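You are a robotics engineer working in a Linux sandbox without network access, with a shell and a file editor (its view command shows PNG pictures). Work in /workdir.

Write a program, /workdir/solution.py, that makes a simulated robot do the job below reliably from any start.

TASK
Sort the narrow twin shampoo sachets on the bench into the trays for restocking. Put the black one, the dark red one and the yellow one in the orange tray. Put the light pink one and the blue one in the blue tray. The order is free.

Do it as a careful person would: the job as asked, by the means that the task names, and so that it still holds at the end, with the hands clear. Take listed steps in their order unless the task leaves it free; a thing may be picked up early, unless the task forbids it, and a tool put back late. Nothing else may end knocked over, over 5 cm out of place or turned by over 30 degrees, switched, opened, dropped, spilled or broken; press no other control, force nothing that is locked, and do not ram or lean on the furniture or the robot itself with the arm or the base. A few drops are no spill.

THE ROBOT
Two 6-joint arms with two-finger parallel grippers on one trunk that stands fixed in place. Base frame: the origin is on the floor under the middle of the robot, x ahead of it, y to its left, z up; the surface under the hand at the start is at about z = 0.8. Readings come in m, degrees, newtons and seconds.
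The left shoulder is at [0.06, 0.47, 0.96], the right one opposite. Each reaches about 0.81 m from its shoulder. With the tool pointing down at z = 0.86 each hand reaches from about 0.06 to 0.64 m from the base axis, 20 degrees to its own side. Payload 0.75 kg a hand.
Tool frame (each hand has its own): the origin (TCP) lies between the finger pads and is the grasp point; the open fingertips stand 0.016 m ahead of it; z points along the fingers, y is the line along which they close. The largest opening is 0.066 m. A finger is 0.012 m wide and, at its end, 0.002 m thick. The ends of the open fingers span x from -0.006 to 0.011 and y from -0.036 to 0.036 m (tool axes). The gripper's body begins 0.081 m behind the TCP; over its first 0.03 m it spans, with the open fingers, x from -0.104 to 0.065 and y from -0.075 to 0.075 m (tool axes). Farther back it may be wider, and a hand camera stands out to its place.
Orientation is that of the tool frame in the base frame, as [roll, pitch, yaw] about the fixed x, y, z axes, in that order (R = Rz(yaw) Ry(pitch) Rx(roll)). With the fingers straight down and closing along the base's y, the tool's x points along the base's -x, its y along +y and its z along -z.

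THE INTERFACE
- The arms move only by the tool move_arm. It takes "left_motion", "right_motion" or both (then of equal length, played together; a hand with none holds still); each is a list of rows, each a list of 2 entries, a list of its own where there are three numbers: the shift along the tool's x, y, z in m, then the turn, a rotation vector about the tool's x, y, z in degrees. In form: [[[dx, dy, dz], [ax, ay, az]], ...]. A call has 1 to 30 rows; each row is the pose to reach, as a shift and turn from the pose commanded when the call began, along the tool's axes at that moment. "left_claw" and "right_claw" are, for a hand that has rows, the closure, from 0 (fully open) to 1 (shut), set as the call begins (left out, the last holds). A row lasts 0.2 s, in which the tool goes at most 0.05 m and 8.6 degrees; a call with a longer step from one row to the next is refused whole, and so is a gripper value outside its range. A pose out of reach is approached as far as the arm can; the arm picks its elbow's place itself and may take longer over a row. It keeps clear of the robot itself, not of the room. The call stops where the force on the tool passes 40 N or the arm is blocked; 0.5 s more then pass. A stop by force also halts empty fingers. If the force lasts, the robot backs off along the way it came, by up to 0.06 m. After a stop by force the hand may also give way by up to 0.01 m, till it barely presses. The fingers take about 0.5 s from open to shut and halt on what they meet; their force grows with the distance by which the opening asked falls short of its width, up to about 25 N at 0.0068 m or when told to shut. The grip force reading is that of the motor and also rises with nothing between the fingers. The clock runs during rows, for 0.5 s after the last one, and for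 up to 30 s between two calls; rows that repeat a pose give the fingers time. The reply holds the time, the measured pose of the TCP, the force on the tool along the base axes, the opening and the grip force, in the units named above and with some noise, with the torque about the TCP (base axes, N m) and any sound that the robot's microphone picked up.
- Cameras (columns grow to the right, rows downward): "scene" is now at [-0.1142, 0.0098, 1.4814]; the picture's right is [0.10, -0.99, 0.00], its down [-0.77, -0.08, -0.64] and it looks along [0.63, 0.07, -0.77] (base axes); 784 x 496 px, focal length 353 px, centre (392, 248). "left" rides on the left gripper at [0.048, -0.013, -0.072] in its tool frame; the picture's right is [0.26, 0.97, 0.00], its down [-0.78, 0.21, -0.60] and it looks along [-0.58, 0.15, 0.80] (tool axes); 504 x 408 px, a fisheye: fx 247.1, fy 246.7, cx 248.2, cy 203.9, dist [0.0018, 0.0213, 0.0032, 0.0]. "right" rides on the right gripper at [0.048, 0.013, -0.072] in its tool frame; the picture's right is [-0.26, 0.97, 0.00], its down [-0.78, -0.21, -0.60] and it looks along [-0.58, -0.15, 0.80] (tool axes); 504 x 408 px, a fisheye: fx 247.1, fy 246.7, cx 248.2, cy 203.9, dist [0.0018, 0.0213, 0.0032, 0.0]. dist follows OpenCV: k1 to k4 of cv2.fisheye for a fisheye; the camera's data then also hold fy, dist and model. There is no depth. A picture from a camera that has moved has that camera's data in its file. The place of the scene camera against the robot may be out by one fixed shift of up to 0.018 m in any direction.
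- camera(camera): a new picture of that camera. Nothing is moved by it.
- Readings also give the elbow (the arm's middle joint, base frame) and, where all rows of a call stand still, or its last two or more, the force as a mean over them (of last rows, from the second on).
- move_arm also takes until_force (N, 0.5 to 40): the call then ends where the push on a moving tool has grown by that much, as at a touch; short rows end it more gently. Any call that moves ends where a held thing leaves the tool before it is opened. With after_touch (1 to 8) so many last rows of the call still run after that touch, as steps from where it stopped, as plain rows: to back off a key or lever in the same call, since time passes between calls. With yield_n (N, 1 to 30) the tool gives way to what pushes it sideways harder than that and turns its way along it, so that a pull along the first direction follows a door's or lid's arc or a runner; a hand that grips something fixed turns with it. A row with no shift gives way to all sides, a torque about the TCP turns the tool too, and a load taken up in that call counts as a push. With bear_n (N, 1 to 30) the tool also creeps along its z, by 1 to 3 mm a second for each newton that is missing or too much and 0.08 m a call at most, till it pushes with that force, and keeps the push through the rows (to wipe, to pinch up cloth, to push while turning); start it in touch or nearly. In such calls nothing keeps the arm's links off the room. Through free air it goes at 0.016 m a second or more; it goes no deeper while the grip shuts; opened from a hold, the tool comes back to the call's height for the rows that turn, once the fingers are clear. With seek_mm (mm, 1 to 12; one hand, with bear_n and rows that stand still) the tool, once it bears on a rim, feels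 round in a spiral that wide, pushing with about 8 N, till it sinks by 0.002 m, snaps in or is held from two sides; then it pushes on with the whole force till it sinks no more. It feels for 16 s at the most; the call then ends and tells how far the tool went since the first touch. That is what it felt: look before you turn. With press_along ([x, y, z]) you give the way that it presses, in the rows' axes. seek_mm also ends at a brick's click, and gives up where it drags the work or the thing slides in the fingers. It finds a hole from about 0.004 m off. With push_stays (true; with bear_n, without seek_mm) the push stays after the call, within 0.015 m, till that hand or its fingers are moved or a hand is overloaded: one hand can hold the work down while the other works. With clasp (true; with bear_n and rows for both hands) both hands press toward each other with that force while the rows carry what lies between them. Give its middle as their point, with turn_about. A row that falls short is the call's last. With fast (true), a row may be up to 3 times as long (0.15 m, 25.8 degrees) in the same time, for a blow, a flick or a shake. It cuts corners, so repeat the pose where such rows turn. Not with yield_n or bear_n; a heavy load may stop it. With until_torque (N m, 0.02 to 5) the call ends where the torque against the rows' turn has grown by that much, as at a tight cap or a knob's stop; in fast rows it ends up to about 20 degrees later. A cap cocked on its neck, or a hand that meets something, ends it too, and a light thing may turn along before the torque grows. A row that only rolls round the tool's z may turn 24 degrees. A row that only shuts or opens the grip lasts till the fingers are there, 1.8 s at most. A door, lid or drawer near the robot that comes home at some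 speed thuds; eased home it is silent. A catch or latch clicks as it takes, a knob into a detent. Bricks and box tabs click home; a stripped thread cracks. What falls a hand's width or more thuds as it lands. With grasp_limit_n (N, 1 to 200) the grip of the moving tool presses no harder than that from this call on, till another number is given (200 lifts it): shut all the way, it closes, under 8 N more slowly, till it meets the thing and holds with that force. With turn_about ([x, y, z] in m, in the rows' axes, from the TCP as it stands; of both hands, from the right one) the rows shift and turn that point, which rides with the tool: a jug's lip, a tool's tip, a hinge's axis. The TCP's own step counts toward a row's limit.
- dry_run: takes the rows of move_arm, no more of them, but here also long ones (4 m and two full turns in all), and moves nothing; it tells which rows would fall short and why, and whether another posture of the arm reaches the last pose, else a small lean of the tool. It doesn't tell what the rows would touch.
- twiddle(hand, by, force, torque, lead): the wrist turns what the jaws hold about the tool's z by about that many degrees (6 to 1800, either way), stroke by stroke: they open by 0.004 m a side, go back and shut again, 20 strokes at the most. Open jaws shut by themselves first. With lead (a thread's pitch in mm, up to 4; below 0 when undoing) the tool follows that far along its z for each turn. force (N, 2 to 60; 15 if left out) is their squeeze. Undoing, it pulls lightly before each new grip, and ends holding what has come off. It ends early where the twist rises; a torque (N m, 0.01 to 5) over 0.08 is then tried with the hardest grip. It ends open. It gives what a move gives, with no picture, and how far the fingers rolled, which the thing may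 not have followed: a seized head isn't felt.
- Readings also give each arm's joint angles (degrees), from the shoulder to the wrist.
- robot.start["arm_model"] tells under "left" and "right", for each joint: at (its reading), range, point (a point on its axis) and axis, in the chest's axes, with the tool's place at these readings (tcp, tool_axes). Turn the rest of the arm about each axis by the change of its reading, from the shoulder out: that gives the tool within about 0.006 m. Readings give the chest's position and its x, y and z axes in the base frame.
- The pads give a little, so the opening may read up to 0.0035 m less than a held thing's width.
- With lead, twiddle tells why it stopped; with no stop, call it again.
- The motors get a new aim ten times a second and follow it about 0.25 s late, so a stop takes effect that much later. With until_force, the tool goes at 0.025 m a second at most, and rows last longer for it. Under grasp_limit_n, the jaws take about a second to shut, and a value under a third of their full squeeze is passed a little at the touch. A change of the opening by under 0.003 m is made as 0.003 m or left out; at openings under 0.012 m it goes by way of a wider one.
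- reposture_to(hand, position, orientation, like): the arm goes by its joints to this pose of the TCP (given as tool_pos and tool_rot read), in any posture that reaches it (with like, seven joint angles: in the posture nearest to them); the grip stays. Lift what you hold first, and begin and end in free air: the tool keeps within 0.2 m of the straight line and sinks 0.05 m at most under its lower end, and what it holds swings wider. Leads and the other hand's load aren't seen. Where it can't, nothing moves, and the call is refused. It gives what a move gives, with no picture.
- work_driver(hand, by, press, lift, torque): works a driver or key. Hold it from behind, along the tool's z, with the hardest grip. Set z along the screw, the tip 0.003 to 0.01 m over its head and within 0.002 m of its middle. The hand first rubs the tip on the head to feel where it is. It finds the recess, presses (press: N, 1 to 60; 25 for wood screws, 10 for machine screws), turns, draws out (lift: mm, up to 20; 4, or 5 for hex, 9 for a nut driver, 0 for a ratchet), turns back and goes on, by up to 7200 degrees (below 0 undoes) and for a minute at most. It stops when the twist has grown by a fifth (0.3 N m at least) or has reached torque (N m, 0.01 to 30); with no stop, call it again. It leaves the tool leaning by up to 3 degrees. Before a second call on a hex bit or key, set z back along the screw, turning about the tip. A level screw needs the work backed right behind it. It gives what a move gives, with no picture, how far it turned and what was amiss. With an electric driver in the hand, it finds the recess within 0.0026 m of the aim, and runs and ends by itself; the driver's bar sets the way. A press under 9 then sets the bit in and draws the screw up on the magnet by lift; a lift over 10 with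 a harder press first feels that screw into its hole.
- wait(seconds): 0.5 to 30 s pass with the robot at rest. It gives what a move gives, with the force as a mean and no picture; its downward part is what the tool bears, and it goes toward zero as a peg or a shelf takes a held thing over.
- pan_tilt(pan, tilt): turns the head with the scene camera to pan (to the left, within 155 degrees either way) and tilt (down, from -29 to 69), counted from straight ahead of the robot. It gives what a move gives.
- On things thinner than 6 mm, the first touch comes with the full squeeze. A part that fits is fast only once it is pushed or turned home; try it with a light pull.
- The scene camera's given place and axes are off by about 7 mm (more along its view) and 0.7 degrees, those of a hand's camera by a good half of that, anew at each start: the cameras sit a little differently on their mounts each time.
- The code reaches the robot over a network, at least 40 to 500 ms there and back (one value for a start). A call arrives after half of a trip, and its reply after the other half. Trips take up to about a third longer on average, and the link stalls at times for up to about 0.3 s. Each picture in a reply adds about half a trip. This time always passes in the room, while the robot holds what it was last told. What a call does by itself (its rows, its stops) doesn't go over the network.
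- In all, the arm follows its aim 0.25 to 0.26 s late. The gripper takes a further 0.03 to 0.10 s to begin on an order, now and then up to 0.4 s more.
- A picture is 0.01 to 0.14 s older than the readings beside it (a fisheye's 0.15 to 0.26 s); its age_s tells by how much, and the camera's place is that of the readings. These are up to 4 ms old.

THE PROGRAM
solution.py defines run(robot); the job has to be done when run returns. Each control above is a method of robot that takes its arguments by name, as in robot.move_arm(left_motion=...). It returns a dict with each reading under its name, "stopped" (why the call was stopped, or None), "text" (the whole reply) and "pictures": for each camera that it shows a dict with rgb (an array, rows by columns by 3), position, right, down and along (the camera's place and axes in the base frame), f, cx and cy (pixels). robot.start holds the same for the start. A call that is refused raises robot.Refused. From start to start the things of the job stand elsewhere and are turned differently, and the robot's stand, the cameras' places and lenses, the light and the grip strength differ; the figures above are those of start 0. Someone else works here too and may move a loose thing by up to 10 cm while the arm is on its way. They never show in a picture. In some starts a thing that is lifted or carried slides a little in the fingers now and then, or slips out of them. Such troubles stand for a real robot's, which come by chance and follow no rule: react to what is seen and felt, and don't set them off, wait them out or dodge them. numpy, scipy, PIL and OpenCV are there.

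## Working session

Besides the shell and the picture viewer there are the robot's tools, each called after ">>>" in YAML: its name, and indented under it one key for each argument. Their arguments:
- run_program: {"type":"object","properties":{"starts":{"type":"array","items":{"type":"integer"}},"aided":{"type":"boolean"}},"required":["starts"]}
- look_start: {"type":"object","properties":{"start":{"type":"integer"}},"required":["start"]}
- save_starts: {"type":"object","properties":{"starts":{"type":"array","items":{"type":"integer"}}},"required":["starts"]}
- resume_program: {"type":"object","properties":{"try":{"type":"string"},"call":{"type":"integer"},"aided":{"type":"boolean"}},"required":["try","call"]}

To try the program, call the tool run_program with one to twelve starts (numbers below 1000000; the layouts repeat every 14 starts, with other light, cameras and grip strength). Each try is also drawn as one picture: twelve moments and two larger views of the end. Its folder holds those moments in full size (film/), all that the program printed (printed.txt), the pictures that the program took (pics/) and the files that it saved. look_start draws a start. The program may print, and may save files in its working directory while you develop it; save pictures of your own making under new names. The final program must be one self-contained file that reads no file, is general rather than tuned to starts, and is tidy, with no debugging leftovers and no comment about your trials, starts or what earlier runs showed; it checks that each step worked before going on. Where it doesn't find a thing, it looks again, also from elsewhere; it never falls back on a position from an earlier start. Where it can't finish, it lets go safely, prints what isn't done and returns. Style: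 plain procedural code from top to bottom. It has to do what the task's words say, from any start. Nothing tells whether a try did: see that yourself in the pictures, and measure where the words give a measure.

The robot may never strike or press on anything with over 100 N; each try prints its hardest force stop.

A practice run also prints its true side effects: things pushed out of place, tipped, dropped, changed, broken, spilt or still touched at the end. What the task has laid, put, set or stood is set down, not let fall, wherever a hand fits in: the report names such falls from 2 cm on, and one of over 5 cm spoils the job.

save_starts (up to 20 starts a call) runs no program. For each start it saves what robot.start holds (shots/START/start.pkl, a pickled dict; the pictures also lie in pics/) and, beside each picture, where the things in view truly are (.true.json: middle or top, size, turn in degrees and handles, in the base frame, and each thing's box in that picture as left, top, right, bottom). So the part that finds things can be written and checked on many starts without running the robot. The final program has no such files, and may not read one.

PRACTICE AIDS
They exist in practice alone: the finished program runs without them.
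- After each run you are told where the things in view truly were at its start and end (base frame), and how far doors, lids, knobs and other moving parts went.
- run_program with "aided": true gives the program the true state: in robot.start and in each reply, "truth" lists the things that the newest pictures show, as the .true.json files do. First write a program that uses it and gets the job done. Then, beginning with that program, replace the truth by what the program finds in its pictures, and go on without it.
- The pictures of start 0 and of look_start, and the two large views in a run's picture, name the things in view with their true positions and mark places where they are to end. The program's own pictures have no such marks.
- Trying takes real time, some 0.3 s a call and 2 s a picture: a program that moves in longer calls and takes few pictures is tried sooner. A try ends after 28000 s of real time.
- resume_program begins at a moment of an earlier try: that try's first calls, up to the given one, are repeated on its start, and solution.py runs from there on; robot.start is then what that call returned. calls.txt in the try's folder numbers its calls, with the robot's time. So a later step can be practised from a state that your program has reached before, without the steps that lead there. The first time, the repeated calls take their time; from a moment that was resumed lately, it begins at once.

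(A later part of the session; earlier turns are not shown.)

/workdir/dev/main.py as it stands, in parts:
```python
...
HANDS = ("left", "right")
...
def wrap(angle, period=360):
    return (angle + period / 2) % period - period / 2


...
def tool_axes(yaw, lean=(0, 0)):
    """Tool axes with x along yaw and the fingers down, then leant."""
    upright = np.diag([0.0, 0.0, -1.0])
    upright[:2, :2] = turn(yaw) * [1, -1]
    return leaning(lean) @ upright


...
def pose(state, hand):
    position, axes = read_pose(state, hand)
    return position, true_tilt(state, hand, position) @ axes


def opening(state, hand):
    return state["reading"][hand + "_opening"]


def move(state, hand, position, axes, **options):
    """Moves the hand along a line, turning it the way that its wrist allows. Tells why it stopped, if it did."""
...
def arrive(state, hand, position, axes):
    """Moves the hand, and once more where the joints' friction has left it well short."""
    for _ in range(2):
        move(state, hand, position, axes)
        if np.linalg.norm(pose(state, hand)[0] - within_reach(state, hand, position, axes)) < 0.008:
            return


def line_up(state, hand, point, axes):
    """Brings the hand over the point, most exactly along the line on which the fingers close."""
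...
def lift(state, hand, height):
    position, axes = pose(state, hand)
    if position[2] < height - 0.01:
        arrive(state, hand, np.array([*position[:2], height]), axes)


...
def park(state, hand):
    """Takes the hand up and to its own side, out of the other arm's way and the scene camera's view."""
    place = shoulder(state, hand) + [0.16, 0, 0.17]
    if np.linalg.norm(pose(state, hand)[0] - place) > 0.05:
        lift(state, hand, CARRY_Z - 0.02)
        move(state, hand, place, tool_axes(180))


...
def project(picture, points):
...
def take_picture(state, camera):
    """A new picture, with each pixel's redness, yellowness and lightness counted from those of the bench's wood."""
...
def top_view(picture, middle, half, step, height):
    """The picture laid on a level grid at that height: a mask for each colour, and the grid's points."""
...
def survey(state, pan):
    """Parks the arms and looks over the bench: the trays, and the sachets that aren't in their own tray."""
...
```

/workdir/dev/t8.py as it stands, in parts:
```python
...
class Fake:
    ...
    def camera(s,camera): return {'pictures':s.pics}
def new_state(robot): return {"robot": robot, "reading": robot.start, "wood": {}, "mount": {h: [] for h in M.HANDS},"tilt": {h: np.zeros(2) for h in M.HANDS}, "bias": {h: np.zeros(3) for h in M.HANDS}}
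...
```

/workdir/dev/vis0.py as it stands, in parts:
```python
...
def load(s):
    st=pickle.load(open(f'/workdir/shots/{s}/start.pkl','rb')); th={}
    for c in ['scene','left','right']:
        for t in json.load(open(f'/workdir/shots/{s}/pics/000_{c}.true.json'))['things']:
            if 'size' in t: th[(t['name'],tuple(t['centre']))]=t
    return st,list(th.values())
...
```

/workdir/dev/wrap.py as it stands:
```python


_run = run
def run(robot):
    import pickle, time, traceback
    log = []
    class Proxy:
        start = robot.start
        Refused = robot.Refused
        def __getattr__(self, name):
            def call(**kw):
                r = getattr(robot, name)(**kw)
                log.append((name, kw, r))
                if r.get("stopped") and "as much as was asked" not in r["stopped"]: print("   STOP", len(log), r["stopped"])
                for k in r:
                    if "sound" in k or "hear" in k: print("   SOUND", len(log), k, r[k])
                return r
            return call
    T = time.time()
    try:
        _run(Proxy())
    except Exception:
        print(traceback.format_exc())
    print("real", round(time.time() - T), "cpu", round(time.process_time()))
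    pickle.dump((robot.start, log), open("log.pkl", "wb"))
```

View /workdir/my/a.png

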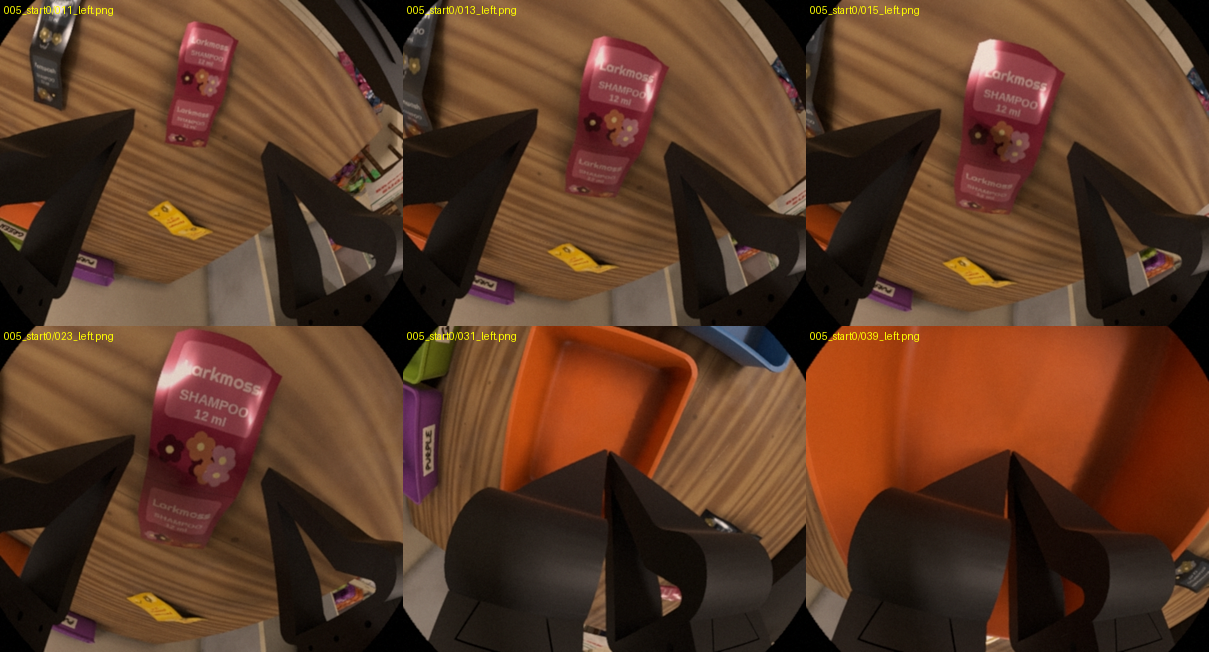

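```bash
cd /workdir/dev; cat > e4.py <<'E'

def run(robot):
    state = {"robot": robot, "reading": robot.start, "wood": {}, "mount": {hand: [] for hand in HANDS},
             "tilt": {hand: np.zeros(2) for hand in HANDS}, "bias": {hand: np.zeros(3) for hand in HANDS}}
    for hand in HANDS:
        park(state, hand)
    for pan in (0, 20, -20):
        state["reading"] = robot.pan_tilt(pan=pan, tilt=48)
        robot.camera(camera="scene")
E
cat main.py e4.py wrap.py > ../solution.py; cat e3.py; python3 - <<'E'
import pickle
L=pickle.load(open('/workdir/runs/004_start3/log.pkl','rb'))
print(open('/workdir/runs/004_start3/printed.txt').read()[:5000])
E
```

```text
def run(robot):
    st=S(); st.r=robot.start; st.log=[robot.start]
    go(robot,st,'left',[0.22,0.47,1.13],frame(180))
    st.r=robot.pan_tilt(pan=0,tilt=45); print(st.r['head pan, tilt'],list(st.r.get('pictures',{})))
    C=robot.start['pictures']['scene']['position']; p=np.array([0.17,0.05,1.22])
    d=np.array([p[0]-C[0],0,p[2]-C[2]]); d/=np.linalg.norm(d); z=np.array([0,1.,0])
    for k,x in enumerate([-d,np.cross(z,d)]):
        R=np.column_stack([x,np.cross(z,x),z])
        st.r=robot.reposture_to(hand='right',position=list(p),orientation=list(Rot.from_matrix(R).as_euler('xyz',degrees=True)))
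        print(st.r['right_tool_pos'],st.r['right_tool_rot'],st.r['right_joint angles'],st.r['time_s'])
        cam(robot,st,'scene',f'v{k}')
    pickle.dump(st.log,open('log.pkl','wb'))
go left [0.22 0.47 1.13] err [ 3.1 -0.7 -1.8] rot [-0.5  0.2 -0.1] F [10.3, -0.8, 7.2] open 0.066 0.0 stop  t 2.4
[-0.1, 45.0] []
[0.1742, 0.0588, 1.2005] [93.0, -43.0, 177.9] [70.9, -1.2, 0.0, 101.4, 111.8, 20.6, 19.1] 7.2
[0.1732, 0.058, 1.1993] [93.5, 46.3, -177.5] [71.0, -1.4, 0.0, 101.7, 111.4, 20.4, -69.9] 10.3
```

>>> run_program:
  starts: [0,1,2,3,4,5,6,7,8,9,10,11]
  aided: true

```text
start 0: the program ran to its end; ended at 11 s after 8 calls; force stops 0; side effects: none; picture: runs/006_start0/film.png
truly, at the start (base frame, m): shampoo twin sachet middle [0.281, -0.04, 0.808], turned 95.0 degrees; softener tray middle [0.579, -0.046, 0.83], turned 3.0 degrees; shampoo twin sachet middle [0.325, 0.374, 0.809], turned 107.0 degrees; orange powder tray middle [0.605, 0.175, 0.83], turned 97.0 degrees; shampoo twin sachet middle [0.263, -0.227, 0.808], turned 80.0 degrees; shampoo twin sachet middle [0.346, 0.211, 0.809], turned 93.0 degrees; shampoo twin sachet middle [0.546, 0.472, 0.808], turned -23.0 degrees
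truly, at the end (base frame, m): shampoo twin sachet middle [0.281, -0.04, 0.808], turned 95.0 degrees; softener tray middle [0.579, -0.046, 0.83], turned 3.0 degrees; shampoo twin sachet middle [0.325, 0.374, 0.809], turned 107.0 degrees; orange powder tray middle [0.605, 0.175, 0.83], turned 97.0 degrees; shampoo twin sachet middle [0.263, -0.227, 0.808], turned 80.0 degrees; shampoo twin sachet middle [0.346, 0.211, 0.809], turned 93.0 degrees; shampoo twin sachet middle [0.546, 0.472, 0.808], turned -23.0 degrees; kitchen scale tare button middle [0.514, -0.34, 0.819], slid to -0.0 (shut 0.0, open 0.002)
truly, parts that move: kitchen scale tare button slides from 0 (shut) to 2 (open) mm: -0 at the start, -0 to -0 on the way, -0 at the end
real 12 cpu 0

start 1: the program ran to its end; ended at 12 s after 8 calls; force stops 0; side effects: none; picture: runs/006_start1/film.png
truly, at the start (base frame, m): shampoo twin sachet middle [0.324, -0.086, 0.808], turned -175.0 degrees; softener tray middle [0.482, -0.081, 0.83], turned -85.0 degrees; shampoo twin sachet middle [0.282, 0.221, 0.809], turned 35.0 degrees; orange powder tray middle [0.606, 0.166, 0.83], turned -73.0 degrees; shampoo twin sachet middle [0.368, -0.306, 0.808], turned 118.0 degrees; shampoo twin sachet middle [0.288, 0.065, 0.809], turned -150.0 degrees; shampoo twin sachet middle [0.4, 0.375, 0.808], turned 115.0 degrees; kitchen scale tare button middle [0.514, -0.39, 0.819], slid to -0.0 (shut 0.0, open 0.002); kitchen scale middle [0.6, -0.335, 0.809], turned -90.0 degrees
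truly, at the end (base frame, m): shampoo twin sachet middle [0.324, -0.086, 0.808], turned -175.0 degrees; softener tray middle [0.482, -0.081, 0.83], turned -85.0 degrees; shampoo twin sachet middle [0.282, 0.221, 0.809], turned 35.0 degrees; orange powder tray middle [0.606, 0.166, 0.83], turned -73.0 degrees; shampoo twin sachet middle [0.368, -0.306, 0.808], turned 118.0 degrees; shampoo twin sachet middle [0.288, 0.065, 0.809], turned -150.0 degrees; shampoo twin sachet middle [0.4, 0.375, 0.808], turned 115.0 degrees; kitchen scale tare button middle [0.514, -0.39, 0.819], slid to -0.0 (shut 0.0, open 0.002)
truly, parts that move: kitchen scale tare button slides from 0 (shut) to 2 (open) mm: -0 at the start, -0 to -0 on the way, -0 at the end
real 13 cpu 0

start 2: the program ran to its end; ended at 12 s after 8 calls; force stops 0; side effects: none; picture: runs/006_start2/film.png
truly, at the start (base frame, m): shampoo twin sachet middle [0.309, -0.113, 0.808], turned 135.0 degrees; softener tray middle [0.661, -0.132, 0.83], turned 171.0 degrees; shampoo twin sachet middle [0.378, 0.204, 0.809], turned -42.0 degrees; orange powder tray middle [0.604, 0.111, 0.83], turned 90.0 degrees; shampoo twin sachet middle [0.433, -0.256, 0.808], turned 56.0 degrees; shampoo twin sachet middle [0.45, -0.111, 0.809], turned 3.0 degrees; shampoo twin sachet middle [0.555, 0.411, 0.808], turned 68.0 degrees; left bench drawer middle [0.457, 0.213, 0.664], slid to 0.0 (shut 0.0, open 0.33); middle bench drawer middle [0.457, -0.28, 0.664], slid to -0.0 (shut 0.0, open 0.33)
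truly, at the end (base frame, m): shampoo twin sachet middle [0.309, -0.113, 0.808], turned 135.0 degrees; softener tray middle [0.661, -0.132, 0.83], turned 171.0 degrees; shampoo twin sachet middle [0.378, 0.204, 0.809], turned -42.0 degrees; orange powder tray middle [0.604, 0.111, 0.83], turned 90.0 degrees; shampoo twin sachet middle [0.433, -0.256, 0.808], turned 56.0 degrees; shampoo twin sachet middle [0.45, -0.111, 0.809], turned 3.0 degrees; shampoo twin sachet middle [0.555, 0.411, 0.808], turned 68.0 degrees
truly, parts that move: left bench drawer slides from 0 (shut) to 330 (open) mm: 0 at the start, 0 to 0 on the way, 0 at the end; middle bench drawer slides from 0 (shut) to 330 (open) mm: -0 at the start, -0 to -0 on the way, -0 at the end
real 14 cpu 0

start 3: the program ran to its end; ended at 14 s after 8 calls; force stops 0; side effects: none; picture: runs/006_start3/film.png
truly, at the start (base frame, m): shampoo twin sachet middle [0.303, -0.004, 0.808], turned -144.0 degrees; softener tray middle [0.53, -0.037, 0.83], turned -170.0 degrees; shampoo twin sachet middle [0.28, 0.165, 0.809], turned 146.0 degrees; orange powder tray middle [0.654, 0.173, 0.83], turned 15.0 degrees; shampoo twin sachet middle [0.369, -0.213, 0.808], turned -154.0 degrees; shampoo twin sachet middle [0.491, 0.137, 0.809], turned 0.0 degrees; shampoo twin sachet middle [0.471, 0.511, 0.808], turned 72.0 degrees; middle bench drawer middle [0.407, -0.18, 0.664], slid to -0.0 (shut 0.0, open 0.33)
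truly, at the end (base frame, m): shampoo twin sachet middle [0.303, -0.004, 0.808], turned -144.0 degrees; softener tray middle [0.53, -0.037, 0.83], turned -170.0 degrees; shampoo twin sachet middle [0.28, 0.165, 0.809], turned 146.0 degrees; orange powder tray middle [0.654, 0.173, 0.83], turned 15.0 degrees; shampoo twin sachet middle [0.369, -0.213, 0.808], turned -154.0 degrees; shampoo twin sachet middle [0.491, 0.137, 0.809], turned 0.0 degrees; shampoo twin sachet middle [0.471, 0.511, 0.808], turned 72.0 degrees; kitchen scale tare button middle [0.514, -0.34, 0.819], slid to -0.0 (shut 0.0, open 0.002)
truly, parts that move: middle bench drawer slides from 0 (shut) to 330 (open) mm: -0 at the start, -0 to -0 on the way, -0 at the end; kitchen scale tare button slides from 0 (shut) to 2 (open) mm: -0 at the start, -0 to -0 on the way, -0 at the end
real 15 cpu 0

start 4: the program ran to its end; ended at 11 s after 8 calls; force stops 0; side effects: none; picture: runs/006_start4/film.png
truly, at the start (base frame, m): shampoo twin sachet middle [0.437, -0.152, 0.808], turned 174.0 degrees; softener tray middle [0.656, -0.197, 0.83], turned 48.0 degrees; shampoo twin sachet middle [0.388, 0.229, 0.809], turned 16.0 degrees; orange powder tray middle [0.587, 0.044, 0.83], turned -161.0 degrees; shampoo twin sachet middle [0.31, -0.249, 0.808], turned 47.0 degrees; shampoo twin sachet middle [0.267, -0.034, 0.809], turned 101.0 degrees; shampoo twin sachet middle [0.513, 0.249, 0.808], turned -98.0 degrees
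truly, at the end (base frame, m): shampoo twin sachet middle [0.437, -0.152, 0.808], turned 174.0 degrees; softener tray middle [0.656, -0.197, 0.83], turned 48.0 degrees; shampoo twin sachet middle [0.388, 0.229, 0.809], turned 16.0 degrees; orange powder tray middle [0.587, 0.044, 0.83], turned -161.0 degrees; shampoo twin sachet middle [0.31, -0.249, 0.808], turned 47.0 degrees; shampoo twin sachet middle [0.267, -0.034, 0.809], turned 101.0 degrees; shampoo twin sachet middle [0.513, 0.249, 0.808], turned -98.0 degrees; kitchen scale tare button middle [0.514, -0.49, 0.819], slid to -0.0 (shut 0.0, open 0.002)
truly, parts that move: kitchen scale tare button slides from 0 (shut) to 2 (open) mm: -0 at the start, -0 to -0 on the way, -0 at the end
real 16 cpu 0

start 5: the program ran to its end; ended at 13 s after 8 calls; force stops 0; side effects: none; picture: runs/006_start5/film.png
truly, at the start (base frame, m): shampoo twin sachet middle [0.26, -0.115, 0.808], turned -52.0 degrees; softener tray middle [0.585, -0.083, 0.83], turned 21.0 degrees; shampoo twin sachet middle [0.392, 0.137, 0.809], turned -172.0 degrees; orange powder tray middle [0.625, 0.149, 0.83], turned -150.0 degrees; shampoo twin sachet middle [0.258, -0.268, 0.808], turned 81.0 degrees; shampoo twin sachet middle [0.302, 0.076, 0.809], turned -169.0 degrees; shampoo twin sachet middle [0.349, 0.341, 0.808], turned -64.0 degrees; kitchen scale tare button middle [0.514, -0.39, 0.819], slid to -0.0 (shut 0.0, open 0.002); kitchen scale middle [0.6, -0.335, 0.809], turned -90.0 degrees
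truly, at the end (base frame, m): shampoo twin sachet middle [0.26, -0.115, 0.808], turned -52.0 degrees; softener tray middle [0.585, -0.083, 0.83], turned 21.0 degrees; shampoo twin sachet middle [0.392, 0.137, 0.809], turned -172.0 degrees; orange powder tray middle [0.625, 0.149, 0.83], turned -150.0 degrees; shampoo twin sachet middle [0.258, -0.268, 0.808], turned 81.0 degrees; shampoo twin sachet middle [0.302, 0.076, 0.809], turned -169.0 degrees; shampoo twin sachet middle [0.349, 0.341, 0.808], turned -64.0 degrees; kitchen scale tare button middle [0.514, -0.39, 0.819], slid to -0.0 (shut 0.0, open 0.002)
truly, parts that move: kitchen scale tare button slides from 0 (shut) to 2 (open) mm: -0 at the start, -0 to -0 on the way, -0 at the end
real 15 cpu 0

start 6: the program ran to its end; ended at 14 s after 8 calls; force stops 0; side effects: none; picture: runs/006_start6/film.png
truly, at the start (base frame, m): shampoo twin sachet middle [0.289, -0.119, 0.808], turned 53.0 degrees; softener tray middle [0.66, -0.076, 0.83], turned 14.0 degrees; shampoo twin sachet middle [0.286, 0.233, 0.809], turned -152.0 degrees; orange powder tray middle [0.618, 0.123, 0.83], turned 176.0 degrees; shampoo twin sachet middle [0.393, -0.307, 0.808], turned 63.0 degrees; shampoo twin sachet middle [0.411, 0.105, 0.809], turned 22.0 degrees; shampoo twin sachet middle [0.465, 0.357, 0.808], turned 103.0 degrees; left bench drawer middle [0.407, 0.263, 0.664], slid to 0.0 (shut 0.0, open 0.33); middle bench drawer middle [0.407, -0.23, 0.664], slid to -0.0 (shut 0.0, open 0.33)
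truly, at the end (base frame, m): shampoo twin sachet middle [0.289, -0.119, 0.808], turned 53.0 degrees; softener tray middle [0.66, -0.076, 0.83], turned 14.0 degrees; shampoo twin sachet middle [0.286, 0.233, 0.809], turned -152.0 degrees; orange powder tray middle [0.618, 0.123, 0.83], turned 176.0 degrees; shampoo twin sachet middle [0.393, -0.307, 0.808], turned 63.0 degrees; shampoo twin sachet middle [0.411, 0.105, 0.809], turned 22.0 degrees; shampoo twin sachet middle [0.465, 0.357, 0.808], turned 103.0 degrees; kitchen scale tare button middle [0.514, -0.39, 0.819], slid to -0.0 (shut 0.0, open 0.002)
truly, parts that move: left bench drawer slides from 0 (shut) to 330 (open) mm: 0 at the start, 0 to 0 on the way, 0 at the end; middle bench drawer slides from 0 (shut) to 330 (open) mm: -0 at the start, -0 to -0 on the way, -0 at the end; kitchen scale tare button slides from 0 (shut) to 2 (open) mm: -0 at the start, -0 to -0 on the way, -0 at the end
real 16 cpu 0

start 7: the program ran to its end; ended at 11 s after 8 calls; force stops 0; side effects: none; picture: runs/006_start7/film.png
truly, at the start (base frame, m): shampoo twin sachet middle [0.418, -0.375, 0.808], turned -164.0 degrees; softener tray middle [0.596, -0.349, 0.83], turned -7.0 degrees; shampoo twin sachet middle [0.351, 0.157, 0.809], turned -7.0 degrees; orange powder tray middle [0.561, -0.107, 0.83], turned 165.0 degrees; shampoo twin sachet middle [0.294, -0.345, 0.808], turned -102.0 degrees; shampoo twin sachet middle [0.251, -0.087, 0.809], turned -147.0 degrees; shampoo twin sachet middle [0.554, 0.139, 0.808], turned 58.0 degrees
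truly, at the end (base frame, m): shampoo twin sachet middle [0.418, -0.375, 0.808], turned -164.0 degrees; softener tray middle [0.596, -0.349, 0.83], turned -7.0 degrees; shampoo twin sachet middle [0.351, 0.157, 0.809], turned -7.0 degrees; orange powder tray middle [0.561, -0.107, 0.83], turned 165.0 degrees; shampoo twin sachet middle [0.294, -0.345, 0.808], turned -102.0 degrees; shampoo twin sachet middle [0.251, -0.087, 0.809], turned -147.0 degrees; shampoo twin sachet middle [0.554, 0.139, 0.808], turned 58.0 degrees; kitchen scale tare button middle [0.514, -0.59, 0.819], slid to -0.0 (shut 0.0, open 0.002)
truly, parts that move: kitchen scale tare button slides from 0 (shut) to 2 (open) mm: -0 at the start, -0 to -0 on the way, -0 at the end
real 14 cpu 0

start 8: the program ran to its end; ended at 12 s after 8 calls; force stops 0; side effects: none; picture: runs/006_start8/film.png
truly, at the start (base frame, m): shampoo twin sachet middle [0.395, -0.091, 0.808], turned 90.0 degrees; softener tray middle [0.627, -0.177, 0.83], turned -177.0 degrees; shampoo twin sachet middle [0.288, 0.203, 0.809], turned -90.0 degrees; orange powder tray middle [0.591, 0.058, 0.83], turned -83.0 degrees; shampoo twin sachet middle [0.33, -0.21, 0.808], turned -62.0 degrees; shampoo twin sachet middle [0.351, 0.008, 0.809], turned -101.0 degrees; shampoo twin sachet middle [0.527, 0.389, 0.808], turned -171.0 degrees; left bench drawer middle [0.407, 0.213, 0.664], slid to 0.0 (shut 0.0, open 0.33)
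truly, at the end (base frame, m): shampoo twin sachet middle [0.395, -0.091, 0.808], turned 90.0 degrees; softener tray middle [0.627, -0.177, 0.83], turned -177.0 degrees; shampoo twin sachet middle [0.288, 0.203, 0.809], turned -90.0 degrees; orange powder tray middle [0.591, 0.058, 0.83], turned -83.0 degrees; shampoo twin sachet middle [0.33, -0.21, 0.808], turned -62.0 degrees; shampoo twin sachet middle [0.351, 0.008, 0.809], turned -101.0 degrees; shampoo twin sachet middle [0.527, 0.389, 0.808], turned -171.0 degrees; kitchen scale tare button middle [0.514, -0.44, 0.819], slid to -0.0 (shut 0.0, open 0.002)
truly, parts that move: left bench drawer slides from 0 (shut) to 330 (open) mm: 0 at the start, 0 to 0 on the way, 0 at the end; kitchen scale tare button slides from 0 (shut) to 2 (open) mm: -0 at the start, -0 to -0 on the way, -0 at the end
real 14 cpu 0

start 9: the program ran to its end; ended at 13 s after 8 calls; force stops 0; side effects: none; picture: runs/006_start9/film.png
truly, at the start (base frame, m): shampoo twin sachet middle [0.463, -0.178, 0.808], turned 169.0 degrees; softener tray middle [0.67, -0.168, 0.83], turned 91.0 degrees; shampoo twin sachet middle [0.341, 0.224, 0.809], turned 55.0 degrees; orange powder tray middle [0.527, 0.079, 0.83], turned -90.0 degrees; shampoo twin sachet middle [0.418, -0.451, 0.808], turned 2.0 degrees; shampoo twin sachet middle [0.271, -0.009, 0.809], turned 93.0 degrees; shampoo twin sachet middle [0.419, 0.329, 0.808], turned 90.0 degrees
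truly, at the end (base frame, m): shampoo twin sachet middle [0.463, -0.178, 0.808], turned 169.0 degrees; softener tray middle [0.67, -0.168, 0.83], turned 91.0 degrees; shampoo twin sachet middle [0.341, 0.224, 0.809], turned 55.0 degrees; orange powder tray middle [0.527, 0.079, 0.83], turned -90.0 degrees; shampoo twin sachet middle [0.418, -0.451, 0.808], turned 2.0 degrees; shampoo twin sachet middle [0.271, -0.009, 0.809], turned 93.0 degrees; shampoo twin sachet middle [0.419, 0.329, 0.808], turned 90.0 degrees; kitchen scale tare button middle [0.514, -0.49, 0.819], slid to -0.0 (shut 0.0, open 0.002)
truly, parts that move: kitchen scale tare button slides from 0 (shut) to 2 (open) mm: -0 at the start, -0 to -0 on the way, -0 at the end
real 16 cpu 0

start 10: the program ran to its end; ended at 12 s after 8 calls; force stops 0; side effects: none; picture: runs/006_start10/film.png
truly, at the start (base frame, m): shampoo twin sachet middle [0.333, 0.027, 0.808], turned -168.0 degrees; softener tray middle [0.588, -0.067, 0.83], turned -14.0 degrees; shampoo twin sachet middle [0.325, 0.34, 0.809], turned -49.0 degrees; orange powder tray middle [0.639, 0.179, 0.83], turned -116.0 degrees; shampoo twin sachet middle [0.385, -0.279, 0.808], turned 19.0 degrees; shampoo twin sachet middle [0.429, 0.16, 0.809], turned -157.0 degrees; shampoo twin sachet middle [0.486, 0.443, 0.808], turned 56.0 degrees
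truly, at the end (base frame, m): shampoo twin sachet middle [0.333, 0.027, 0.808], turned -168.0 degrees; softener tray middle [0.588, -0.067, 0.83], turned -14.0 degrees; shampoo twin sachet middle [0.325, 0.34, 0.809], turned -49.0 degrees; orange powder tray middle [0.639, 0.179, 0.83], turned -116.0 degrees; shampoo twin sachet middle [0.385, -0.279, 0.808], turned 19.0 degrees; shampoo twin sachet middle [0.429, 0.16, 0.809], turned -157.0 degrees; shampoo twin sachet middle [0.486, 0.443, 0.808], turned 56.0 degrees; kitchen scale tare button middle [0.514, -0.34, 0.819], slid to -0.0 (shut 0.0, open 0.002)
truly, parts that move: kitchen scale tare button slides from 0 (shut) to 2 (open) mm: -0 at the start, -0 to -0 on the way, -0 at the end
real 15 cpu 0

start 11: the program ran to its end; ended at 11 s after 8 calls; force stops 0; side effects: none; picture: runs/006_start11/film.png
truly, at the start (base frame, m): shampoo twin sachet middle [0.443, -0.01, 0.808], turned -116.0 degrees; softener tray middle [0.615, -0.065, 0.83], turned -96.0 degrees; shampoo twin sachet middle [0.336, 0.286, 0.809], turned 57.0 degrees; orange powder tray middle [0.571, 0.158, 0.83], turned -7.0 degrees; shampoo twin sachet middle [0.373, -0.148, 0.808], turned -134.0 degrees; shampoo twin sachet middle [0.291, 0.113, 0.809], turned -162.0 degrees; shampoo twin sachet middle [0.537, 0.438, 0.808], turned -59.0 degrees; kitchen scale tare button middle [0.514, -0.34, 0.819], slid to -0.0 (shut 0.0, open 0.002)
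truly, at the end (base frame, m): shampoo twin sachet middle [0.443, -0.01, 0.808], turned -116.0 degrees; softener tray middle [0.615, -0.065, 0.83], turned -96.0 degrees; shampoo twin sachet middle [0.336, 0.286, 0.809], turned 57.0 degrees; orange powder tray middle [0.571, 0.158, 0.83], turned -7.0 degrees; shampoo twin sachet middle [0.373, -0.148, 0.808], turned -134.0 degrees; shampoo twin sachet middle [0.291, 0.113, 0.809], turned -162.0 degrees; shampoo twin sachet middle [0.537, 0.438, 0.808], turned -59.0 degrees; kitchen scale tare button middle [0.514, -0.34, 0.819], slid to -0.0 (shut 0.0, open 0.002)
truly, parts that move: kitchen scale tare button slides from 0 (shut) to 2 (open) mm: -0 at the start, -0 to -0 on the way, -0 at the end
real 14 cpu 0
```

```bash
cd /workdir/dev; cat > t9.py <<'E'
import sys,time,pickle,glob,numpy as np,cv2
import main as M
from t8 import new_state
np.set_printoptions(precision=3,suppress=True,linewidth=200)
import re
NAMES=['blue','blue tray','dark red','orange tray','light pink','black','yellow']
def truth_of(s):
    """true spots by colour for a layout"""
    return TR[s%14]
TR={0:[(.281,-.04,95),(.579,-.046,3),(.325,.374,107),(.605,.175,97),(.263,-.227,80),(.346,.211,93),(.546,.472,-23)],
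1:[(.324,-.086,-175),(.482,-.081,-85),(.282,.221,35),(.606,.166,-73),(.368,-.306,118),(.288,.065,-150),(.4,.375,115)],
2:[(.309,-.113,135),(.661,-.132,171),(.378,.204,-42),(.604,.111,90),(.433,-.256,56),(.45,-.111,3),(.555,.411,68)],
3:[(.303,-.004,-144),(.53,-.037,-170),(.28,.165,146),(.654,.173,15),(.369,-.213,-154),(.491,.137,0),(.471,.511,72)],
4:[(.437,-.152,174),(.656,-.197,48),(.388,.229,16),(.587,.044,-161),(.31,-.249,47),(.267,-.034,101),(.513,.249,-98)],
5:[(.26,-.115,-52),(.585,-.083,21),(.392,.137,-172),(.625,.149,-150),(.258,-.268,81),(.302,.076,-169),(.349,.341,-64)],
6:[(.289,-.119,53),(.66,-.076,14),(.286,.233,-152),(.618,.123,176),(.393,-.307,63),(.411,.105,22),(.465,.357,103)],
7:[(.418,-.375,-164),(.596,-.349,-7),(.351,.157,-7),(.561,-.107,165),(.294,-.345,-102),(.251,-.087,-147),(.554,.139,58)],
8:[(.395,-.091,90),(.627,-.177,-177),(.288,.203,-90),(.591,.058,-83),(.33,-.21,-62),(.351,.008,-101),(.527,.389,-171)],
9:[(.463,-.178,169),(.67,-.168,91),(.341,.224,55),(.527,.079,-90),(.418,-.451,2),(.271,-.009,93),(.419,.329,90)],
10:[(.333,.027,-168),(.588,-.067,-14),(.325,.34,-49),(.639,.179,-116),(.385,-.279,19),(.429,.16,-157),(.486,.443,56)],
11:[(.443,-.01,-116),(.615,-.065,-96),(.336,.286,57),(.571,.158,-7),(.373,-.148,-134),(.291,.113,-162),(.537,.438,-59)]}
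class Replay:
    def __init__(s,start): s.start=start
    def camera(s,camera): return s.shot
    def pan_tilt(s,**k): return s.reading
    def move_arm(s,**k): return s.reading
if __name__=='__main__':
  for s in map(int,sys.argv[1:]) if len(sys.argv)>1 else range(12):
    st,L=pickle.load(open(f'../runs/006_start{s}/log.pkl','rb'))
    R=Replay(st); S=new_state(R)
    for k in (2,4,6):
        R.reading=S['reading']=L[k][2]; R.shot=L[k+1][2]; t0=time.time()
        sc=M.survey(S,0); f={**sc['trays'],**sc['sachets']}; out=''
        for n,t in zip(NAMES,truth_of(s)):
            if n in f: out+=' %s %4.0f %4.0f %3.0f |'%(n[:3]+n[-1],*(1000*(f[n][:2]-t[:2])),M.wrap(f[n][2]-t[2]-(0 if 'tray' in n else 90),180))
            else: out+=' %s  ---MISS---- |'%(n[:3]+n[-1])
        print(s,out,round(time.time()-t0,1))
E
python3 t9.py
```

```text
0  blue   -0  -10   0 | bluy  ---MISS---- | dard   -4   -7   1 | oray   13   -8   3 | ligk    0  -12  -0 | blak -179 -792  87 | yelw    3   -9  -0 | 1.9
0  blue    3   -8  -0 | bluy  ---MISS---- | dard   -0   -3   1 | oray   19   -7   3 | ligk    3  -10  -1 | blak    2   -3   1 | yelw   10   -2   1 | 1.7
0  blue   -5  -11   0 | bluy  ---MISS---- | dard  -10  -11   1 | oray    5   -9   2 | ligk   -4  -12  -0 | blak   -7   -8   2 | yelw   -5  -14   0 | 1.8
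1  blue   22   19   1 | bluy  ---MISS---- | dard   20   22  -0 | oray   29   19  -0 | ligk   18   14  -1 | blak -106 -609 -30 | yelw   19   23   0 | 1.9
1  blue   16   23   1 | bluy   19   20  -1 | dard   15   26  -0 | oray   24   23   0 | ligk   13   18  -0 | blak   15   24   0 | yelw   15   27   1 | 1.9
1  blue   25   13   0 | bluy  ---MISS---- | dard   22   17   0 | oray   29   21  -1 | ligk   22    8  -1 | blak -102 -614 -31 | yelw   21   17   0 | 2.0
2  blue   17  -23  -2 | bluy  ---MISS---- | dard   19  -11  -0 | oray   32  -20  -0 | ligk   20  -27  -0 | blak   26  -19   1 | yelw   28    2   6 | 1.8
2  blue   21  -27  -1 | bluy  ---MISS---- | dard   24  -14  -1 | oray  ---MISS---- | ligk   24  -32  -0 | blak   31  -23   1 | yelw   34   -3   2 | 1.6
2  blue   14  -19  -1 | bluy  ---MISS---- | dard   15   -9  -0 | oray   32  -14   4 | ligk   17  -21  -0 | blak   23  -14   2 | yelw   22    0   2 | 1.7
3  blue   10   -9  -0 | bluy   11  -11  -1 | dard    9  -12   0 | oray   13  -13  -0 | ligk   10  -10   1 | blak   12  -10   2 | yelw    9   -6   1 | 1.7
3  blue   12   -9   0 | bluy   16  -13  -1 | dard   12  -12   0 | oray   16  -13   0 | ligk   13  -11   1 | blak   16  -10   1 | yelw   12   -6   1 | 1.6
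3  blue    8   -8  -0 | bluy    9  -10  -0 | dard    7  -11  -0 | oray   11  -11   1 | ligk    8   -9   1 | blak -319 -715  -1 | yelw    8   -6   1 | 1.7
4  blue   24    8   1 | bluy  ---MISS---- | dard   20   14   0 | oray   22    9  -2 | ligk   16    9   1 | blak  -83 -524  79 | yelw   19   17   2 | 1.9
4  blue   22   12   1 | bluy  ---MISS---- | dard   20   18  -0 | oray   23   11  -1 | ligk   14   13   1 | blak    7   12  -1 | yelw   19   20   2 | 1.7
4  blue   22    5   1 | bluy  ---MISS---- | dard   17   10   0 | oray   22    5  -1 | ligk   16    6   1 | blak    8    5   0 | yelw   16   13   2 | 2.0
5  blue   17  -12  -0 | bluy  ---MISS---- | dard   21  -11   1 | oray   24  -13   3 | ligk   12  -12  -1 | blak -121 -655 -11 | yelw   15  -12   0 | 1.8
5  blue   21   -7  -0 | bluy  ---MISS---- | dard   27   -5   1 | oray   29  -10   3 | ligk   16   -8  -1 | blak   24   -3   1 | yelw   20   -5   0 | 1.8
5  blue   11  -15  -0 | bluy  ---MISS---- | dard   14  -15   1 | oray   14  -17   2 | ligk    6  -14  -0 | blak -125 -655 -11 | yelw    7  -18  -0 | 1.5
6  blue   -0   -5   1 | bluy  ---MISS---- | dard    5   -0  -0 | oray    7    2   1 | ligk   -1   -6   1 | blak -245 -675 -23 | yelw    4    2   1 | 1.6
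6  blue   -2   -6   1 | bluy  ---MISS---- | dard    4   -3   0 | oray    5    0   0 | ligk   -3   -7   1 | blak    4   -1   2 | yelw    1   -1   1 | 1.8
6  blue    2   -4   1 | bluy  ---MISS---- | dard    7    2  -0 | oray    9    2   4 | ligk    2   -6   1 | blak -243 -673 -23 | yelw    7    5   2 | 1.5
7  blue   -5    1   1 | bluy  ---MISS---- | dard   -8    5   1 | oray    2    5  -1 | ligk  -10   -2   0 | blak  -11    2   2 | yelw   -7   10   2 | 1.7
7  blue   -7   -4   1 | bluy  ---MISS---- | dard  -10   -1   1 | oray   -5   -6   1 | ligk  -11   -9   0 | blak  -12   -5   2 | yelw  -11    3   2 | 1.7
7  blue   -1    6   1 | bluy  ---MISS---- | dard   -4   11   0 | oray    2   12   0 | ligk   -6    3   0 | blak   -7    7   2 | yelw   -2   16   2 | 1.9
8  blue   10  -19   0 | bluy  ---MISS---- | dard    8  -13   1 | oray   22  -11  -2 | ligk   11  -20  -1 | blak    9  -15   1 | yelw   21  -12   1 | 1.9
8  blue   12  -14   0 | bluy   24  -20  -0 | dard   12   -8   0 | oray   25  -16  -0 | ligk   12  -15  -2 | blak   12  -11   1 | yelw   24   -6   1 | 2.0
8  blue    5  -22   1 | bluy  ---MISS---- | dard    4  -17   0 | oray   18  -23   1 | ligk    7  -24  -1 | blak    5  -19   2 | yelw   14  -18   1 | 1.6
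9  blue    3   -5   0 | bluy  ---MISS---- | dard   -4    5   0 | oray    8   -4  -0 | ligk   -0   -6   0 | blak  -11   -2   0 | yelw   -4    6   1 | 1.7
9  blue    4   -6   0 | bluy  ---MISS---- | dard   -3    5  -0 | oray    8   -6  -0 | ligk    0   -7   0 | blak  -10   -3   0 | yelw   -3    5   1 | 1.6
9  blue    3   -4   0 | bluy  ---MISS---- | dard   -4    6   0 | oray    4   -2   1 | ligk    0   -6   0 | blak  -10   -0   0 | yelw   -4    7   1 | 1.8
10  blue  -10   17  -1 | bluy  -11   17   0 | dard  -13   16   0 | oray  -11   15   0 | ligk  -15   21  -0 | blak -276 -697 -26 | yelw   -9   23  -0 | 1.6
10  blue  -16   14  -0 | bluy  -17   14  -0 | dard  -19   12   0 | oray  -19   12   0 | ligk  -20   20   0 | blak  -18   15   0 | yelw  -17   17   0 | 1.9
10  blue   -4   18  -0 | bluy   -2   18   0 | dard   -7   20   0 | oray   -2   18   2 | ligk   -8   21   0 | blak -270 -697 -25 | yelw   -1   27   0 | 1.9
11  blue   10   -5   0 | bluy  ---MISS---- | dard   13    1  -1 | oray   21   -4  -2 | ligk    8   -5   0 | blak -122 -686 -19 | yelw   15   -5   1 | 1.9
11  blue   10   -6   0 | bluy  ---MISS---- | dard   13    0  -1 | oray   22   -7   1 | ligk    8   -7   0 | blak   13   -4  -1 | yelw   15   -6   1 | 1.8
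11  blue   11   -3   0 | bluy  ---MISS---- | dard   15    2  -1 | oray   23   -2  -1 | ligk    9   -4   0 | blak -122 -684 -20 | yelw   16   -3   1 | 2.0
```

```bash
cd /workdir/dev; cat > t10.py <<'E'
import sys,pickle,numpy as np,cv2
import main as M
from t8 import new_state
from t9 import Replay
COL={'wood':(150,120,80),'yellow':(255,255,0),'orange tray':(255,110,0),'light pink':(255,150,200),'dark red':(170,0,40),'blue tray':(0,0,255),'blue':(0,220,255),'black':(0,0,0),'pale':(255,255,255)}
def paint(v):
    im=np.zeros(v['wood'].shape+(3,),np.uint8); im[:]=(0,160,0)
    for k,c in COL.items(): im[v[k]]=c
    return im
def rgbview(pic,view,z):
    px=np.float32(M.project(pic,np.dstack([view['points'],np.full(view['points'].shape[:2],z)])))
    return cv2.remap(pic['rgb'],px,None,cv2.INTER_LINEAR)
if __name__=='__main__':
  rows=[]
  for s in map(int,sys.argv[1:]):
    st,L=pickle.load(open(f'../runs/006_start{s}/log.pkl','rb'))
    R=Replay(st); S=new_state(R); R.shot=L[3][2]
    pic=M.take_picture(S,'scene'); v=M.top_view(pic,(0.5,0),(0.38,0.75),0.0025,M.RIM_Z)
    rows.append(np.hstack([rgbview(pic,v,M.RIM_Z)[::-1,::-1],paint(v)[::-1,::-1]]))
  cv2.imwrite('../my/a.png',np.vstack(rows)[...,::-1])
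E
python3 t10.py 0 2 4
```

```text
(no output)
```

View /workdir/my/a.png

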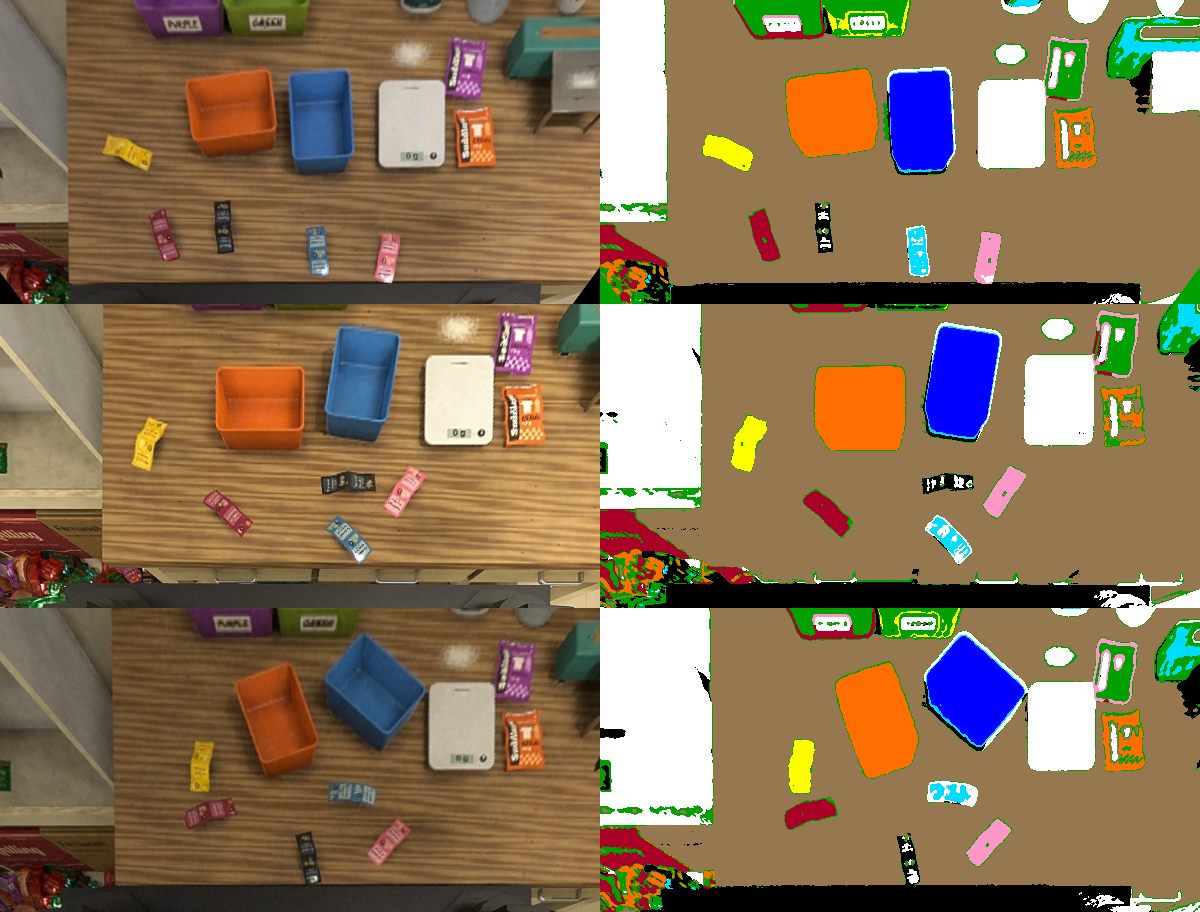

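```bash
cd /workdir/dev; python3 - <<'E'
import pickle,numpy as np,cv2
L=pickle.load(open('../runs/003_start0/log.pkl','rb')); P=[r for r in L if 'tag' in r]
ims=[]
for i,r in enumerate(P):
    if r['tag']=='held':
        h=list(r['pictures'])[0]; im=r['pictures'][h]['rgb'].copy()
        cv2.putText(im,f"{i} op {r['state'][h+'_opening']} F {r['state'][h+'_finger_force']}",(10,20),0,0.6,(255,255,0),2)
        ims.append(cv2.resize(im,None,fx=0.65,fy=0.65,interpolation=cv2.INTER_AREA))
        print(i,[t.get('corners') for t in r['truth'] if t.get('top_z',0)>0.85 and 'sachet' in t['name']],r['state'][h+'_tool_pos'])
ims=ims[2:]
cv2.imwrite('../my/a.png',np.vstack([np.hstack(ims[:4]),np.hstack(ims[4:8])])[...,::-1])
E
```

```text
4 [] [0.2636, -0.2222, 0.9156]
8 [] [0.2569, -0.2473, 0.9169]
13 [[[0.346, -0.034, 0.873], [0.337, 0.005, 0.878], [0.214, -0.028, 0.889], [0.215, -0.05, 0.889]]] [0.2788, -0.0394, 0.9049]
17 [] [0.2834, -0.0629, 0.9088]
22 [] [0.3454, 0.2142, 0.9283]
26 [[[0.419, 0.196, 0.92], [0.399, 0.232, 0.923], [0.279, 0.184, 0.899], [0.289, 0.165, 0.883]]] [0.343, 0.1921, 0.9279]
31 [[[0.41, 0.363, 0.909], [0.399, 0.41, 0.901], [0.267, 0.361, 0.893], [0.285, 0.321, 0.904]]] [0.3295, 0.3764, 0.9187]
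35 [[[0.406, 0.37, 0.9], [0.395, 0.412, 0.902], [0.266, 0.356, 0.893], [0.279, 0.331, 0.893]]] [0.3277, 0.3806, 0.9165]
40 [] [0.547, 0.4764, 0.9058]
44 [] [0.4962, 0.4866, 0.9099]
```

View /workdir/my/a.png

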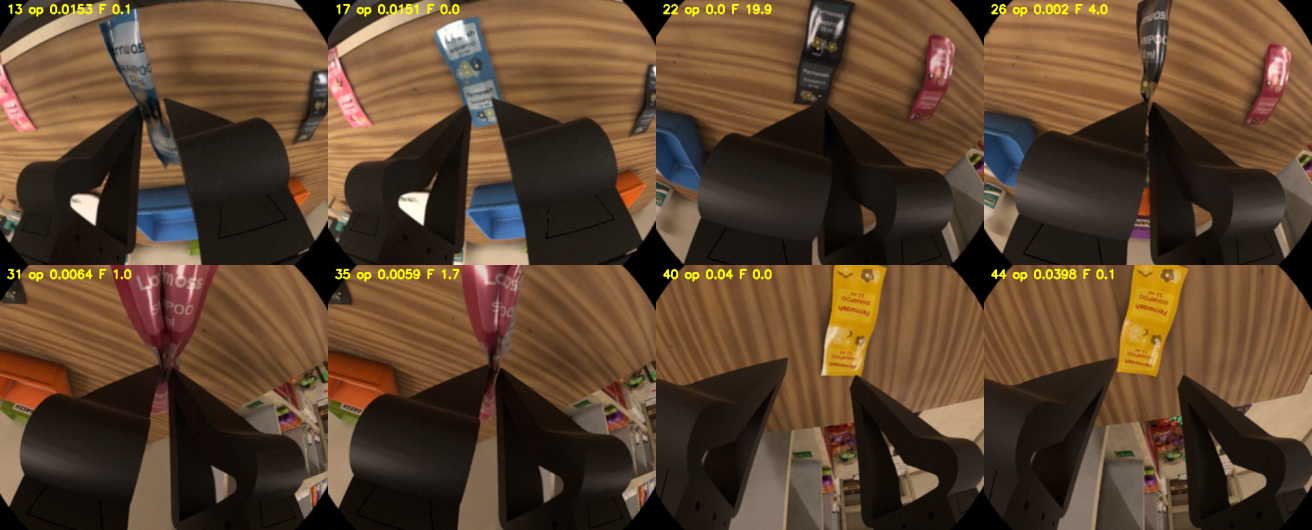

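```bash
cd /workdir/dev; cat > e5.py <<'E'

def run(robot):
    state = {"robot": robot, "reading": robot.start, "wood": {}, "mount": {hand: [] for hand in HANDS},
             "tilt": {hand: np.zeros(2) for hand in HANDS}, "bias": {hand: np.zeros(3) for hand in HANDS}}
    for hand in HANDS:
        park(state, hand)
    def still(hand, n, **kw):
        state["reading"] = r = robot.move_arm(**{hand + "_motion": [[[0, 0, 0], [0, 0, 0]]] * n}, **kw)
        print(kw, n, r["time_s"], r[hand + "_tool_pos"], r[hand + "_tool_rot"], r[hand + "_wrist_force"], r[hand + "_opening"], r[hand + "_finger_force"], r["stopped"], "|", r["text"].split("head pan")[1][20:])
    for hand, xy in (("left", (0.42, 0.30)), ("left", (0.28, 0.10)), ("right", (0.40, -0.12)), ("right", (0.33, -0.38))):
        print("=====", hand, xy)
        if hand == "right": park(state, "left")
        axes = tool_axes(180)
        arrive(state, hand, np.array([*xy, 0.93]), axes)
        for bear, n, limit in ((2, 2, 15), (1, 8, 200), (4, 8, 10)):
            arrive(state, hand, np.array([*xy, 0.845]), axes)
            line_up(state, hand, np.array(xy) + [0.015, 0], axes)
            print("from", pose(state, hand)[0], state["reading"]["time_s"])
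            still(hand, n, bear_n=bear)
            still(hand, n, bear_n=bear)
            still(hand, 1, **{hand + "_claw": 1.0}, grasp_limit_n=limit)
            lift(state, hand, 0.88)
            print("  lifted", opening(state, hand), state["reading"][hand + "_finger_force"])
            still(hand, 1, **{hand + "_claw": 0.0})
        arrive(state, hand, np.array([*xy, 0.845]), axes)
        line_up(state, hand, np.array(xy) + [0.015, 0], axes)
        for i in range(4):
            move(state, hand, [xy[0] + 0.015, xy[1], 0.810], axes)
            print("  plain", pose(state, hand)[0], state["reading"][hand + "_wrist_force"])
        lift(state, hand, 0.93)
E
cat main.py e5.py wrap.py > ../solution.py
```

```text
(no output)
```

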